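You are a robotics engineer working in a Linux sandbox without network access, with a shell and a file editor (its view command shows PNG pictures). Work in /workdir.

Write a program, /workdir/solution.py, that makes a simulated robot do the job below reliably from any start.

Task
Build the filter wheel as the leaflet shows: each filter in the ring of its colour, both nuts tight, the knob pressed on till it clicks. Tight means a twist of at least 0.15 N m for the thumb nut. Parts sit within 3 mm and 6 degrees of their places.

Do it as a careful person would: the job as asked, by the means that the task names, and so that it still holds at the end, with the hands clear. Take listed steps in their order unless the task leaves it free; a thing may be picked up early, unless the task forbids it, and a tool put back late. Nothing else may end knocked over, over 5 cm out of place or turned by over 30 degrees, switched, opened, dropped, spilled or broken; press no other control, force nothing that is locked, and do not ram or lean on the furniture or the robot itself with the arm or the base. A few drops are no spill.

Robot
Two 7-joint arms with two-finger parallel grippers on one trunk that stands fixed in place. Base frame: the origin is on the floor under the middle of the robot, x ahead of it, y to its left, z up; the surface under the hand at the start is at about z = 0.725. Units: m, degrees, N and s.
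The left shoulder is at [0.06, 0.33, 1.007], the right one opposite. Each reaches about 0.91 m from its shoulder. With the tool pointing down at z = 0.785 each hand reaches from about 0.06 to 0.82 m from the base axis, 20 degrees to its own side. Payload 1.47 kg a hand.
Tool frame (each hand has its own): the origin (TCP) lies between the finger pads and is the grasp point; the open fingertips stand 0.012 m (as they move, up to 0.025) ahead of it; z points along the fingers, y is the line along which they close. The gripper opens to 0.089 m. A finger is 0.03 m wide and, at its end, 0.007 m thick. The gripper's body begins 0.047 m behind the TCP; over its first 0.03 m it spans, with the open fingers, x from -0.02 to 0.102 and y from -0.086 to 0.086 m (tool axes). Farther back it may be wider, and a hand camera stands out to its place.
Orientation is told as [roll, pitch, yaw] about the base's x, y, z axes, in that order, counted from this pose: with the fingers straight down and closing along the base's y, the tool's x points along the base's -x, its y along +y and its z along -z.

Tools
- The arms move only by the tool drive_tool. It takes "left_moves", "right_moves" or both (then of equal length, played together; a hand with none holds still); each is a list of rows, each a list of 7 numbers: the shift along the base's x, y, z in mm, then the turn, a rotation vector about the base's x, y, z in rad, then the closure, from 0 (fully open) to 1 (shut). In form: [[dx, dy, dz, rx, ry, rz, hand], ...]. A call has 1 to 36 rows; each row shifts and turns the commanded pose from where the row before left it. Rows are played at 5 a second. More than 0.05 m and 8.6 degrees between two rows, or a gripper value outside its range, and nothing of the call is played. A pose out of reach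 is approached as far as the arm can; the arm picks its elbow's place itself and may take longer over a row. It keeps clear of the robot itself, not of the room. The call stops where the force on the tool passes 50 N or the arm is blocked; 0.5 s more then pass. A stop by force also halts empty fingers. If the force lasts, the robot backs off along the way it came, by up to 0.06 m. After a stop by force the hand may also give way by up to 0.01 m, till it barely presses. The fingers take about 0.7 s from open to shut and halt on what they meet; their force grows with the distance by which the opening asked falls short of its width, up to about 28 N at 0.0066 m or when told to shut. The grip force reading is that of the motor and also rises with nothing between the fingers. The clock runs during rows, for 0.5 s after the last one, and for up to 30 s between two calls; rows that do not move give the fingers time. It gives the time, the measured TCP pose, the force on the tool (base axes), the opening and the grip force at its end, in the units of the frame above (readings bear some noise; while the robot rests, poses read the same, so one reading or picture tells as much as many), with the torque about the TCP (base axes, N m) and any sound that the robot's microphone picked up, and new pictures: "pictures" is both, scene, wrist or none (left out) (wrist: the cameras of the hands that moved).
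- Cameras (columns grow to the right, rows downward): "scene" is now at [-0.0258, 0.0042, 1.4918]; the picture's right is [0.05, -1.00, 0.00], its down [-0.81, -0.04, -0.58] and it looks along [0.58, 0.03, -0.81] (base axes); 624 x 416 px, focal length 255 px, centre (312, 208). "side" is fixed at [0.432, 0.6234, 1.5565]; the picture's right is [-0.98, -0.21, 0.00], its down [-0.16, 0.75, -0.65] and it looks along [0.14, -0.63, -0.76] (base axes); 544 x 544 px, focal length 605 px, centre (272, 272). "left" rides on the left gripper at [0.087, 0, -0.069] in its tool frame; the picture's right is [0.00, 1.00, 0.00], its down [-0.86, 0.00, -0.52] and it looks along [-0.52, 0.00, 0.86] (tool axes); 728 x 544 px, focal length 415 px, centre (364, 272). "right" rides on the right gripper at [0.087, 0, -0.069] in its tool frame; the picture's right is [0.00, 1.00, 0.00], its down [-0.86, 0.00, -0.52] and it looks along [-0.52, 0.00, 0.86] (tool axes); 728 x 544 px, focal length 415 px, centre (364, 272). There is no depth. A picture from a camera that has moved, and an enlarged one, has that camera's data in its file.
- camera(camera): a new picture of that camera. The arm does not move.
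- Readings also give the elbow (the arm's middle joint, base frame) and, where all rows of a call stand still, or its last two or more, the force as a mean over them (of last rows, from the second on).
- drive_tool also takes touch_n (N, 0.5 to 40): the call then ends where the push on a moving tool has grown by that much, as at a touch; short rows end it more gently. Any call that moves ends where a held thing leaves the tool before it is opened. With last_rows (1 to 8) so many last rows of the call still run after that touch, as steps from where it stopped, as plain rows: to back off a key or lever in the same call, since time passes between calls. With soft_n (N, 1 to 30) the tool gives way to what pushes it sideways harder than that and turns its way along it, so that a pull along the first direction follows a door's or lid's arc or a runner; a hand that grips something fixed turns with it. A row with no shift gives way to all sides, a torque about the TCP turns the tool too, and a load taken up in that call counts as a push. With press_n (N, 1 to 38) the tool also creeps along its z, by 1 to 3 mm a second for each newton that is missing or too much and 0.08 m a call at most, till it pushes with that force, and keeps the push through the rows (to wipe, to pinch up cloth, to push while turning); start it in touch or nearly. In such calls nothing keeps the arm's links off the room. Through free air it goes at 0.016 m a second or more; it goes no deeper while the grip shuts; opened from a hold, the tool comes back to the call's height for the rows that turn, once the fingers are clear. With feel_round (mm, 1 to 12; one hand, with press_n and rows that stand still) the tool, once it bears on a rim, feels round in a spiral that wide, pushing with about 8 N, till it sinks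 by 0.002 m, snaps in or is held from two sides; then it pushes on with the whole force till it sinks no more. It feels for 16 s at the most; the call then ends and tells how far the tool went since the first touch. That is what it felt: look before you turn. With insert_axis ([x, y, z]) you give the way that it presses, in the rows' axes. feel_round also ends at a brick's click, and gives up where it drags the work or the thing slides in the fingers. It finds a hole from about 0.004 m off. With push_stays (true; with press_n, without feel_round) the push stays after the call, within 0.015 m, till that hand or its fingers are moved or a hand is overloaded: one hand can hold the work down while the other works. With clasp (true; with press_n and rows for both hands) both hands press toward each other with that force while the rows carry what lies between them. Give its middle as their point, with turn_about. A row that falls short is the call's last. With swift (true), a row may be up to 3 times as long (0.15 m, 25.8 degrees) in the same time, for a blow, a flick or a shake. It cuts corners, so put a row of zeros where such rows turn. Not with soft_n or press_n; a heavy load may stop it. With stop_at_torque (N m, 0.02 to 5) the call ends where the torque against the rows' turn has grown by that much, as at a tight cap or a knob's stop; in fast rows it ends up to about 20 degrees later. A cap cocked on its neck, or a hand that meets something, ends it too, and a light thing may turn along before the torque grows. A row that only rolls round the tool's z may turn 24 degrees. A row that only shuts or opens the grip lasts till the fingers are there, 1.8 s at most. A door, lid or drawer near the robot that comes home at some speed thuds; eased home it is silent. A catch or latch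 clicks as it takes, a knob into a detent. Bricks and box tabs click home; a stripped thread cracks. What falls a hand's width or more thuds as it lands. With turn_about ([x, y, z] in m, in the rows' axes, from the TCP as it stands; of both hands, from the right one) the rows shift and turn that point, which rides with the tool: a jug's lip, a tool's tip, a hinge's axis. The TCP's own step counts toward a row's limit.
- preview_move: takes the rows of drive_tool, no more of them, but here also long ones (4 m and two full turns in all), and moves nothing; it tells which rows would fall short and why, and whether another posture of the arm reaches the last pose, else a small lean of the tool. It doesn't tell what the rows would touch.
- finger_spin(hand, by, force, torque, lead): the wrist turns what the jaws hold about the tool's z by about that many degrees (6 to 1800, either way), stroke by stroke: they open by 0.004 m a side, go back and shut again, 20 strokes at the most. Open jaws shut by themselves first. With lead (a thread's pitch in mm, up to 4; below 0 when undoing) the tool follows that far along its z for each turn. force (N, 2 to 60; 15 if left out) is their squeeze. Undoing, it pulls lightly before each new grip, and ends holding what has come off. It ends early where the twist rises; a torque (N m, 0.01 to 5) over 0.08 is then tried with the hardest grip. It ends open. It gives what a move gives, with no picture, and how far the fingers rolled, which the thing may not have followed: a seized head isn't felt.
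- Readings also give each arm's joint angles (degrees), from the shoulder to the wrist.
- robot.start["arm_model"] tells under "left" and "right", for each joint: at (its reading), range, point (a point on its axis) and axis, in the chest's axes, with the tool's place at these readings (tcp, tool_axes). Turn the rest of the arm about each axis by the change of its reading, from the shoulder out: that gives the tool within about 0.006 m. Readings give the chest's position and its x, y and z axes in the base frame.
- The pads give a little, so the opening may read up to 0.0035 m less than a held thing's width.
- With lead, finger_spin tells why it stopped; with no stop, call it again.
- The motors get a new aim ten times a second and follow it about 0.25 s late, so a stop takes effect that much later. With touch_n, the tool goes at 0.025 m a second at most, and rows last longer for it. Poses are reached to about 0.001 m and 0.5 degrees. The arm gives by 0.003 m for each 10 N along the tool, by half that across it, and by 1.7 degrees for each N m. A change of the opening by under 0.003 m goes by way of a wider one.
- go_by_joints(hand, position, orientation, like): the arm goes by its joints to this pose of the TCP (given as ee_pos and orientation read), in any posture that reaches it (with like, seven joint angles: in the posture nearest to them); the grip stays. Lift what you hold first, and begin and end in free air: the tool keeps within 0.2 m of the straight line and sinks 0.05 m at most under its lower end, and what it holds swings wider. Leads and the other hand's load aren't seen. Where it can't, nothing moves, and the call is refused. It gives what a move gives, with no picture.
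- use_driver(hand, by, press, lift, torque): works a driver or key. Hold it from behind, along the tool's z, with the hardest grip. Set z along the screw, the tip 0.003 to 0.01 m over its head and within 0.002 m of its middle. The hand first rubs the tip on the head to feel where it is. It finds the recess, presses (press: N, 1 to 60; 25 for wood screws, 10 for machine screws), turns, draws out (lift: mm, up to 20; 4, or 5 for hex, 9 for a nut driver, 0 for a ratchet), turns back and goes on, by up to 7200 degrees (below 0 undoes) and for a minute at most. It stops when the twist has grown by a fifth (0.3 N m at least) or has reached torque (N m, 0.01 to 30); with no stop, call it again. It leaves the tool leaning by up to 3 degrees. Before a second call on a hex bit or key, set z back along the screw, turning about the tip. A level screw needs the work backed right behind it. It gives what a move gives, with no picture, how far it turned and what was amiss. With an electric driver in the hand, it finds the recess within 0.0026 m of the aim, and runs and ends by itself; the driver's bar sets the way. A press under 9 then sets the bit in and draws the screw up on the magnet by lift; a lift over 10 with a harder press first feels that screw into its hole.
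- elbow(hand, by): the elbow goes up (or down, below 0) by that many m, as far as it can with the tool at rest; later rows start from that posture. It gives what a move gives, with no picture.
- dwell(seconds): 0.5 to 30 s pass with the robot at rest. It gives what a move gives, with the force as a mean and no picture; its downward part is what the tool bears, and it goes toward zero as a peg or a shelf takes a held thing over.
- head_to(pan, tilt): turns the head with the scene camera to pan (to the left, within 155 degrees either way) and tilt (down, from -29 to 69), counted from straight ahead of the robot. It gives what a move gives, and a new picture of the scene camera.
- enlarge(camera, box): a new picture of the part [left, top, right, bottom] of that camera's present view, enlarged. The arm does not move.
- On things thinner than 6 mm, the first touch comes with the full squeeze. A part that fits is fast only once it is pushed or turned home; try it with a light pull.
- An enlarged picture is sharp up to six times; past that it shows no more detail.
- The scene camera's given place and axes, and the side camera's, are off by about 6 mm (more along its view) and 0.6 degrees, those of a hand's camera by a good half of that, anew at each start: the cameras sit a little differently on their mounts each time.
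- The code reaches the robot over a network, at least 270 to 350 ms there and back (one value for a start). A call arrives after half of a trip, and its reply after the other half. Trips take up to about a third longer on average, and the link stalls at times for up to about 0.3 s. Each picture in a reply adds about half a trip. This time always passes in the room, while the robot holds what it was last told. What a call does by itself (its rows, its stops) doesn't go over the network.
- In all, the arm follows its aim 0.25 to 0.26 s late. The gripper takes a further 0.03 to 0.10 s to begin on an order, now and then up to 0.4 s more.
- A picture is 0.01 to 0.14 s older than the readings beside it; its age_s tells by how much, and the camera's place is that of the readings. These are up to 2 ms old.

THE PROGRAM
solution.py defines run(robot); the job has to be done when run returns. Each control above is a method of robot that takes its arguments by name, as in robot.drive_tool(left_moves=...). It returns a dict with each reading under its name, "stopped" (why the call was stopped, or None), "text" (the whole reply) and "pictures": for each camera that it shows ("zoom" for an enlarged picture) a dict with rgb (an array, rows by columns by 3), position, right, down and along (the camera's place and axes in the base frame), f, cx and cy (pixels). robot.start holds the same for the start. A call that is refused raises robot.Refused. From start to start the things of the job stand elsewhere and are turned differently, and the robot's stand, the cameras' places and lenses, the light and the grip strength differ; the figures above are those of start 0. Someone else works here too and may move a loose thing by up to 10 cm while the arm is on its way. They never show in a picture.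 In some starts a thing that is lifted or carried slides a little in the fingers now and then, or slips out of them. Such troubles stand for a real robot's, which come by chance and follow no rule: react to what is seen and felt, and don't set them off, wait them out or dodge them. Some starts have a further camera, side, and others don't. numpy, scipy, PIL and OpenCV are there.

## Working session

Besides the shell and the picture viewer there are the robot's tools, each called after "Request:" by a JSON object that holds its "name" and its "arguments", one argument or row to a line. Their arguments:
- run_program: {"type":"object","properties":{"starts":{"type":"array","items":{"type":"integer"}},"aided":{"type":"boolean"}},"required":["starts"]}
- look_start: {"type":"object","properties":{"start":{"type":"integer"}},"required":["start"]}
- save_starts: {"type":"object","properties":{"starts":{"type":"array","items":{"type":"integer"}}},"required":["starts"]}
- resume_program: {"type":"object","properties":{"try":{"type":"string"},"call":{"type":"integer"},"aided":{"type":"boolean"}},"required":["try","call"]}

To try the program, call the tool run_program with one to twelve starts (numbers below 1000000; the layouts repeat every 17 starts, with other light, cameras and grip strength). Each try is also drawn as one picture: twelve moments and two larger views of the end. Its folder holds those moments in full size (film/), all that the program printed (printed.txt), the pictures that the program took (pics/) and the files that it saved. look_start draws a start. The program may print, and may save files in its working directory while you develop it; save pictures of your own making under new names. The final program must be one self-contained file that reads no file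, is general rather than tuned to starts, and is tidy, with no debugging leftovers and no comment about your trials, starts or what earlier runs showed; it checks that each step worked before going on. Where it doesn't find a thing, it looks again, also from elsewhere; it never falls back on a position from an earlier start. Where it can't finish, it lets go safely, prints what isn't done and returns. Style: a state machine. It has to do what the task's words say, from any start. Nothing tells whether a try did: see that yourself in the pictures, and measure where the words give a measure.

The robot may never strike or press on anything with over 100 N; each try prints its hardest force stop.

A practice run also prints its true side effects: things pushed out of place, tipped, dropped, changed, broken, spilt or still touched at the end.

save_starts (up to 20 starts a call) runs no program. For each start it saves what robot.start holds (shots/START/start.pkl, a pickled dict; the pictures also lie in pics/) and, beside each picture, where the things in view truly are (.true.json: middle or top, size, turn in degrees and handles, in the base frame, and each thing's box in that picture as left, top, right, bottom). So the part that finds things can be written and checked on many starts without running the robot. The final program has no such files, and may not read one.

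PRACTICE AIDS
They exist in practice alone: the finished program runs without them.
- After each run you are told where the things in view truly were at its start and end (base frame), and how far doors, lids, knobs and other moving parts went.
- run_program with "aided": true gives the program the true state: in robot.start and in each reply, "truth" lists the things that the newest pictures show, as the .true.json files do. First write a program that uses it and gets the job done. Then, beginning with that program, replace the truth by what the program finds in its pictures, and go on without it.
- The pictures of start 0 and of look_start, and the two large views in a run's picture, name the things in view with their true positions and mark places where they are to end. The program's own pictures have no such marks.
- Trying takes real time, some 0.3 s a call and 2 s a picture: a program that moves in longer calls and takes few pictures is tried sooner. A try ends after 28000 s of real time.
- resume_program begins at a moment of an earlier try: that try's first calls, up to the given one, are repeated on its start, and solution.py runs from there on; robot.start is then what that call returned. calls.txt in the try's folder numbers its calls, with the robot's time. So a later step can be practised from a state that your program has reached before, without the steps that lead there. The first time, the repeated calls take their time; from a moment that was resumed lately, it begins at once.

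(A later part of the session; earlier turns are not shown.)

View /workdir/runs/028_start43/film.png

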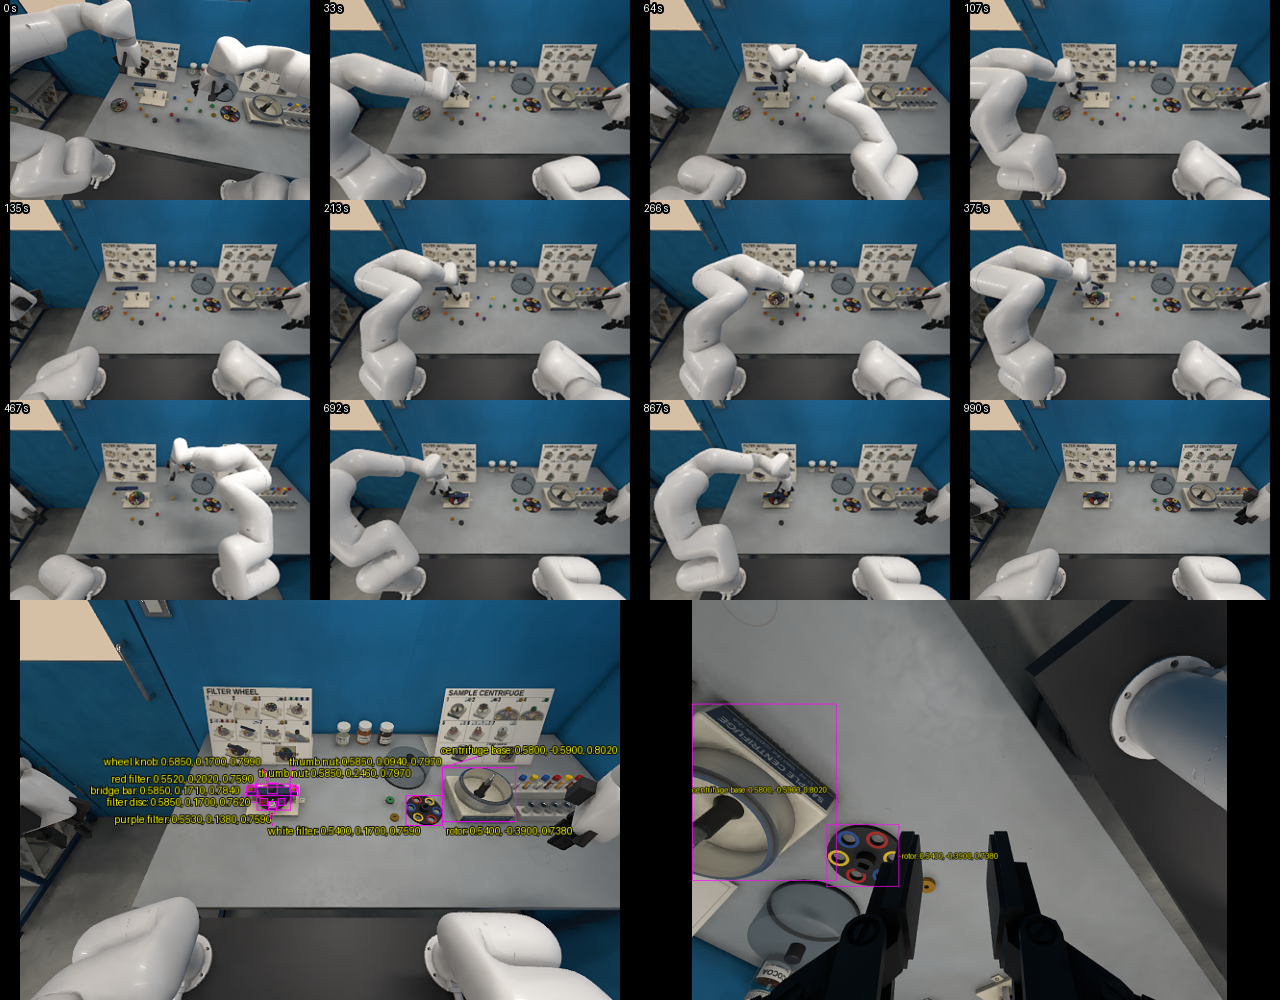

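Request:
{"name": "run_program", "arguments": {
  "starts": [46,47,48,49,50,53]
}}

```text
start 46: the program ran to its end; ended at 786 s after 274 calls; force stops 0; side effects: none; picture: runs/029_start46/film.png
truly, at the start (base frame, m): spacer bush middle [0.523, -0.166, 0.731], turned -48.0 degrees; filter disc middle [0.407, 0.164, 0.738], turned -32.0 degrees; purple filter middle [0.552, -0.314, 0.734], turned -48.0 degrees; blue filter middle [0.694, 0.024, 0.734], turned 94.0 degrees; teal filter middle [0.476, -0.252, 0.734], turned -77.0 degrees; green filter middle [0.454, -0.014, 0.734], turned 166.0 degrees; yellow filter middle [0.417, -0.095, 0.734], turned 167.0 degrees; orange filter middle [0.688, -0.246, 0.734], turned 10.0 degrees; red filter middle [0.309, -0.082, 0.734], turned 116.0 degrees; white filter middle [0.619, -0.24, 0.734], turned 74.0 degrees; bridge bar middle [0.608, 0.223, 0.73], turned -90.0 degrees; thumb nut middle [0.553, -0.223, 0.733], turned -118.0 degrees; thumb nut middle [0.721, 0.19, 0.733], turned 145.0 degrees; wheel knob middle [0.696, -0.154, 0.735], turned 86.0 degrees
truly, at the end (base frame, m): spacer bush middle [0.585, -0.03, 0.743], turned -26.0 degrees; filter disc middle [0.585, -0.03, 0.762], turned -90.0 degrees; purple filter middle [0.553, -0.061, 0.759], turned -58.0 degrees; blue filter middle [0.585, -0.075, 0.759], turned 94.0 degrees; teal filter middle [0.616, -0.061, 0.759], turned -42.0 degrees; green filter middle [0.629, -0.03, 0.759], turned 142.0 degrees; yellow filter middle [0.616, 0.002, 0.759], turned 171.0 degrees; orange filter middle [0.585, 0.015, 0.759], turned 116.0 degrees; red filter middle [0.552, 0.002, 0.759], turned 117.0 degrees; white filter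 middle [0.54, -0.03, 0.759], turned 16.0 degrees; bridge bar middle [0.586, -0.03, 0.784], turned -90.0 degrees; thumb nut middle [0.585, 0.046, 0.797], turned -124.0 degrees; thumb nut middle [0.585, -0.106, 0.797], turned 68.0 degrees; wheel knob middle [0.585, -0.03, 0.799], turned -129.0 degrees; clamp washer middle [0.505, -0.475, 0.729], turned -90.0 degrees; rotor middle [0.54, -0.59, 0.738], turned -70.0 degrees
The filter wheel is built.

start 47: the program ran to its end; ended at 362 s after 169 calls; force stops 0; side effects: none; picture: runs/029_start47/film.png
truly, at the start (base frame, m): spacer bush middle [0.825, 0.365, 0.731], turned -81.0 degrees; filter disc middle [0.504, 0.348, 0.738], turned 173.0 degrees; purple filter middle [0.736, 0.068, 0.734], turned -135.0 degrees; blue filter middle [0.569, -0.259, 0.734], turned 38.0 degrees; teal filter middle [0.77, -0.095, 0.734], turned 88.0 degrees; green filter middle [0.515, 0.115, 0.734], turned -133.0 degrees; yellow filter middle [0.638, -0.154, 0.734], turned -55.0 degrees; orange filter middle [0.755, -0.199, 0.734], turned 101.0 degrees; red filter middle [0.794, 0.064, 0.734], turned -171.0 degrees; white filter middle [0.424, -0.016, 0.734], turned -4.0 degrees; bridge bar middle [0.758, 0.322, 0.73], turned 86.0 degrees; thumb nut middle [0.652, 0.235, 0.733], turned 179.0 degrees; thumb nut middle [0.572, -0.085, 0.733], turned 34.0 degrees; wheel knob middle [0.507, 0.02, 0.735], turned -76.0 degrees; clamp washer middle [0.555, -0.375, 0.729], turned -90.0 degrees; rotor thumb nut middle [0.63, -0.37, 0.733], turned 90.0 degrees
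truly, at the end (base frame, m): spacer bush middle [0.635, 0.071, 0.743], turned -77.0 degrees; filter disc middle [0.504, 0.348, 0.738], turned 173.0 degrees; purple filter middle [0.736, 0.068, 0.734], turned -135.0 degrees; blue filter middle [0.569, -0.259, 0.734], turned 38.0 degrees; teal filter middle [0.77, -0.095, 0.734], turned 88.0 degrees; green filter middle [0.515, 0.115, 0.734], turned -133.0 degrees; yellow filter middle [0.638, -0.154, 0.734], turned -55.0 degrees; orange filter middle [0.755, -0.199, 0.734], turned 101.0 degrees; red filter middle [0.794, 0.064, 0.734], turned -171.0 degrees; white filter middle [0.424, -0.016, 0.734], turned -4.0 degrees; bridge bar middle [0.758, 0.322, 0.73], turned 86.0 degrees; thumb nut middle [0.652, 0.235, 0.733], turned 179.0 degrees; thumb nut middle [0.572, -0.085, 0.733], turned 34.0 degrees; wheel knob middle [0.507, 0.02, 0.735], turned -76.0 degrees
stage: the left arm was stopped: stopped in row 8 (left hand): the held thing left the tool; the commanded pose is now the measured one
insert: the left hand has met something on its way
recover: the left hand has met something on its way
recover: the left hand has met something on its way
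recover: the left hand has met something on its way
recover: the left hand has met something on its way
recover: the left hand has met something on its way
recover: the left hand has met something on its way
recover: the left hand has met something on its way
Not done: spacer bush, filter disc, blue filter, green filter, teal filter, purple filter, orange filter, white filter, red filter, yellow filter, bridge bar, left thumb nut, right thumb nut, knob.

start 48: the program ran to its end; ended at 1301 s after 431 calls; force stops 0; side effects: none; picture: runs/029_start48/film.png
truly, at the start (base frame, m): spacer bush middle [0.635, 0.208, 0.731], turned -151.0 degrees; filter disc middle [0.605, 0.319, 0.738], turned -108.0 degrees; purple filter middle [0.75, -0.091, 0.734], turned 71.0 degrees; blue filter middle [0.679, -0.227, 0.734], turned -45.0 degrees; teal filter middle [0.533, 0.051, 0.734], turned -141.0 degrees; green filter middle [0.525, 0.101, 0.734], turned 84.0 degrees; yellow filter middle [0.786, 0.028, 0.734], turned 41.0 degrees; orange filter middle [0.783, 0.116, 0.734], turned 122.0 degrees; red filter middle [0.667, -0.071, 0.734], turned 52.0 degrees; white filter middle [0.455, -0.198, 0.734], turned 47.0 degrees; bridge bar middle [0.77, 0.314, 0.73], turned 96.0 degrees; thumb nut middle [0.483, 0.259, 0.733], turned 16.0 degrees; thumb nut middle [0.463, 0.132, 0.733], turned -174.0 degrees; wheel knob middle [0.666, -0.126, 0.735], turned -68.0 degrees; clamp washer middle [0.555, -0.375, 0.729], turned -90.0 degrees; rotor thumb nut middle [0.63, -0.37, 0.733], turned 90.0 degrees
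truly, at the end (base frame, m): spacer bush middle [0.635, 0.07, 0.743], turned -108.0 degrees; filter disc middle [0.635, 0.071, 0.762], turned -91.0 degrees; purple filter middle [0.603, 0.039, 0.759], turned 6.0 degrees; blue filter middle [0.635, 0.026, 0.759], turned 34.0 degrees; teal filter middle [0.666, 0.039, 0.759], turned -97.0 degrees; green filter middle [0.68, 0.07, 0.759], turned -21.0 degrees; yellow filter middle [0.668, 0.102, 0.759], turned -9.0 degrees; orange filter middle [0.636, 0.115, 0.759], turned 26.0 degrees; red filter middle [0.604, 0.103, 0.759], turned 148.0 degrees; white filter middle [0.591, 0.071, 0.759], turned 73.0 degrees; bridge bar middle [0.635, 0.071, 0.784], turned 90.0 degrees; thumb nut middle [0.635, -0.006, 0.797], turned -27.0 degrees; thumb nut middle [0.635, 0.146, 0.797], turned 167.0 degrees; wheel knob middle [0.635, 0.07, 0.799], turned -14.0 degrees
insert: the green filter has slid in the fingers
stage: the left arm was stopped: stopped in row 6 (left hand): the held thing left the tool; the commanded pose is now the measured one
insert: the left arm was stopped: stopped in row 10 (left hand): the held thing left the tool; the commanded pose is now the measured one
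insert: the left arm was stopped: stopped in row 7 (left hand): the held thing left the tool; the commanded pose is now the measured one
The filter wheel is built.

start 49: the program ran to its end; ended at 919 s after 307 calls; force stops 0; side effects: none; picture: runs/029_start49/film.png
truly, at the start (base frame, m): spacer bush middle [0.512, 0.157, 0.731], turned 26.0 degrees; filter disc middle [0.481, 0.256, 0.738], turned 2.0 degrees; purple filter middle [0.494, -0.234, 0.734], turned -43.0 degrees; blue filter middle [0.505, -0.1, 0.734], turned -8.0 degrees; teal filter middle [0.499, -0.283, 0.734], turned -114.0 degrees; green filter middle [0.628, -0.26, 0.734], turned 39.0 degrees; yellow filter middle [0.714, -0.091, 0.734], turned -26.0 degrees; orange filter middle [0.418, 0.113, 0.734], turned 88.0 degrees; red filter middle [0.471, -0.027, 0.734], turned 149.0 degrees; white filter middle [0.697, -0.194, 0.734], turned 40.0 degrees; bridge bar middle [0.683, 0.254, 0.73], turned -89.0 degrees; thumb nut middle [0.737, 0.151, 0.733], turned -87.0 degrees; thumb nut middle [0.698, -0.025, 0.733], turned -22.0 degrees; wheel knob middle [0.599, -0.172, 0.735], turned 23.0 degrees; rotor thumb nut middle [0.58, -0.42, 0.733], turned 90.0 degrees; clamp washer middle [0.505, -0.425, 0.729], turned -90.0 degrees
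truly, at the end (base frame, m): spacer bush middle [0.585, 0.02, 0.743], turned 1.0 degrees; filter disc middle [0.585, 0.02, 0.762], turned -90.0 degrees; purple filter middle [0.553, -0.012, 0.759], turned -65.0 degrees; blue filter middle [0.585, -0.025, 0.759], turned -35.0 degrees; teal filter middle [0.617, -0.012, 0.759], turned -126.0 degrees; green filter middle [0.63, 0.019, 0.759], turned 39.0 degrees; yellow filter middle [0.617, 0.051, 0.759], turned -125.0 degrees; orange filter middle [0.585, 0.065, 0.759], turned 118.0 degrees; red filter middle [0.553, 0.052, 0.759], turned -172.0 degrees; white filter middle [0.54, 0.02, 0.759], turned 8.0 degrees; bridge bar middle [0.585, 0.02, 0.784], turned -90.0 degrees; thumb nut middle [0.585, -0.056, 0.797], turned -6.0 degrees; thumb nut middle [0.585, 0.096, 0.797], turned -63.0 degrees; wheel knob middle [0.585, 0.02, 0.799], turned 83.0 degrees; clamp washer middle [0.505, -0.425, 0.729], turned -90.0 degrees; rotor middle [0.54, -0.54, 0.738], turned -70.0 degrees
approach: the blue filter is not where it was
The filter wheel is built.

start 50: the program ran to its end; ended at 818 s after 281 calls; force stops 0; side effects: none; picture: runs/029_start50/film.png
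truly, at the start (base frame, m): spacer bush middle [0.434, 0.104, 0.731], turned 171.0 degrees; filter disc middle [0.554, 0.351, 0.738], turned 124.0 degrees; purple filter middle [0.724, -0.019, 0.734], turned -18.0 degrees; blue filter middle [0.411, -0.105, 0.734], turned 145.0 degrees; teal filter middle [0.602, -0.194, 0.734], turned 107.0 degrees; green filter middle [0.508, -0.044, 0.734], turned -33.0 degrees; yellow filter middle [0.511, 0.139, 0.734], turned 45.0 degrees; orange filter middle [0.613, -0.061, 0.734], turned 5.0 degrees; red filter middle [0.5, 0.071, 0.734], turned 123.0 degrees; white filter middle [0.53, -0.167, 0.734], turned 128.0 degrees; bridge bar middle [0.756, 0.315, 0.73], turned -92.0 degrees; thumb nut middle [0.68, -0.082, 0.733], turned 57.0 degrees; thumb nut middle [0.626, -0.137, 0.733], turned 114.0 degrees; wheel knob middle [0.41, 0.051, 0.735], turned 11.0 degrees; clamp washer middle [0.555, -0.325, 0.729], turned -90.0 degrees; rotor thumb nut middle [0.63, -0.32, 0.733], turned 90.0 degrees
truly, at the end (base frame, m): spacer bush middle [0.635, 0.12, 0.743], turned -153.0 degrees; filter disc middle [0.635, 0.12, 0.762], turned -89.0 degrees; purple filter middle [0.604, 0.088, 0.759], turned -73.0 degrees; blue filter middle [0.636, 0.075, 0.759], turned 105.0 degrees; teal filter middle [0.667, 0.089, 0.759], turned 118.0 degrees; green filter middle [0.68, 0.121, 0.759], turned 9.0 degrees; yellow filter middle [0.666, 0.152, 0.759], turned 11.0 degrees; orange filter middle [0.634, 0.165, 0.759], turned -43.0 degrees; red filter middle [0.603, 0.152, 0.759], turned -152.0 degrees; white filter middle [0.59, 0.119, 0.759], turned 122.0 degrees; bridge bar middle [0.636, 0.12, 0.784], turned 90.0 degrees; thumb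 nut middle [0.635, 0.044, 0.797], turned 58.0 degrees; thumb nut middle [0.635, 0.196, 0.797], turned 96.0 degrees; wheel knob middle [0.635, 0.12, 0.799], turned 21.0 degrees
The filter wheel is built.

start 53: the program ran to its end; ended at 787 s after 257 calls; force stops 0; side effects: none; picture: runs/029_start53/film.png
truly, at the start (base frame, m): spacer bush middle [0.454, -0.013, 0.731], turned 2.0 degrees; filter disc middle [0.524, 0.204, 0.738], turned 18.0 degrees; purple filter middle [0.689, -0.168, 0.734], turned -88.0 degrees; blue filter middle [0.611, -0.283, 0.734], turned 43.0 degrees; teal filter middle [0.698, -0.329, 0.734], turned -4.0 degrees; green filter middle [0.368, -0.27, 0.734], turned 16.0 degrees; yellow filter middle [0.433, -0.24, 0.734], turned 95.0 degrees; orange filter middle [0.519, -0.343, 0.734], turned 73.0 degrees; red filter middle [0.493, -0.218, 0.734], turned 163.0 degrees; white filter middle [0.579, -0.356, 0.734], turned -23.0 degrees; bridge bar middle [0.665, 0.177, 0.73], turned -97.0 degrees; thumb nut middle [0.415, -0.096, 0.733], turned -28.0 degrees; thumb nut middle [0.336, -0.047, 0.733], turned 94.0 degrees; wheel knob middle [0.703, -0.053, 0.735], turned -172.0 degrees; clamp washer middle [0.505, -0.475, 0.729], turned -90.0 degrees; rotor thumb nut middle [0.58, -0.47, 0.733], turned 90.0 degrees
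truly, at the end (base frame, m): spacer bush middle [0.586, -0.03, 0.743], turned -57.0 degrees; filter disc middle [0.585, -0.03, 0.762], turned -90.0 degrees; purple filter middle [0.553, -0.061, 0.759], turned -153.0 degrees; blue filter middle [0.584, -0.075, 0.759], turned 128.0 degrees; teal filter middle [0.616, -0.061, 0.759], turned 39.0 degrees; green filter middle [0.629, -0.029, 0.759], turned 80.0 degrees; yellow filter middle [0.616, 0.002, 0.759], turned 35.0 degrees; orange filter middle [0.584, 0.015, 0.759], turned 158.0 degrees; red filter middle [0.553, 0.002, 0.759], turned -171.0 degrees; white filter middle [0.539, -0.03, 0.759], turned -79.0 degrees; bridge bar middle [0.585, -0.03, 0.784], turned -90.0 degrees; thumb nut middle [0.585, 0.046, 0.797], turned -44.0 degrees; thumb nut middle [0.585, -0.106, 0.797], turned 57.0 degrees; wheel knob middle [0.585, -0.03, 0.799], turned -136.0 degrees; clamp washer middle [0.505, -0.475, 0.729], turned -90.0 degrees; rotor middle [0.54, -0.59, 0.738], turned -70.0 degrees
The filter wheel is built.
```

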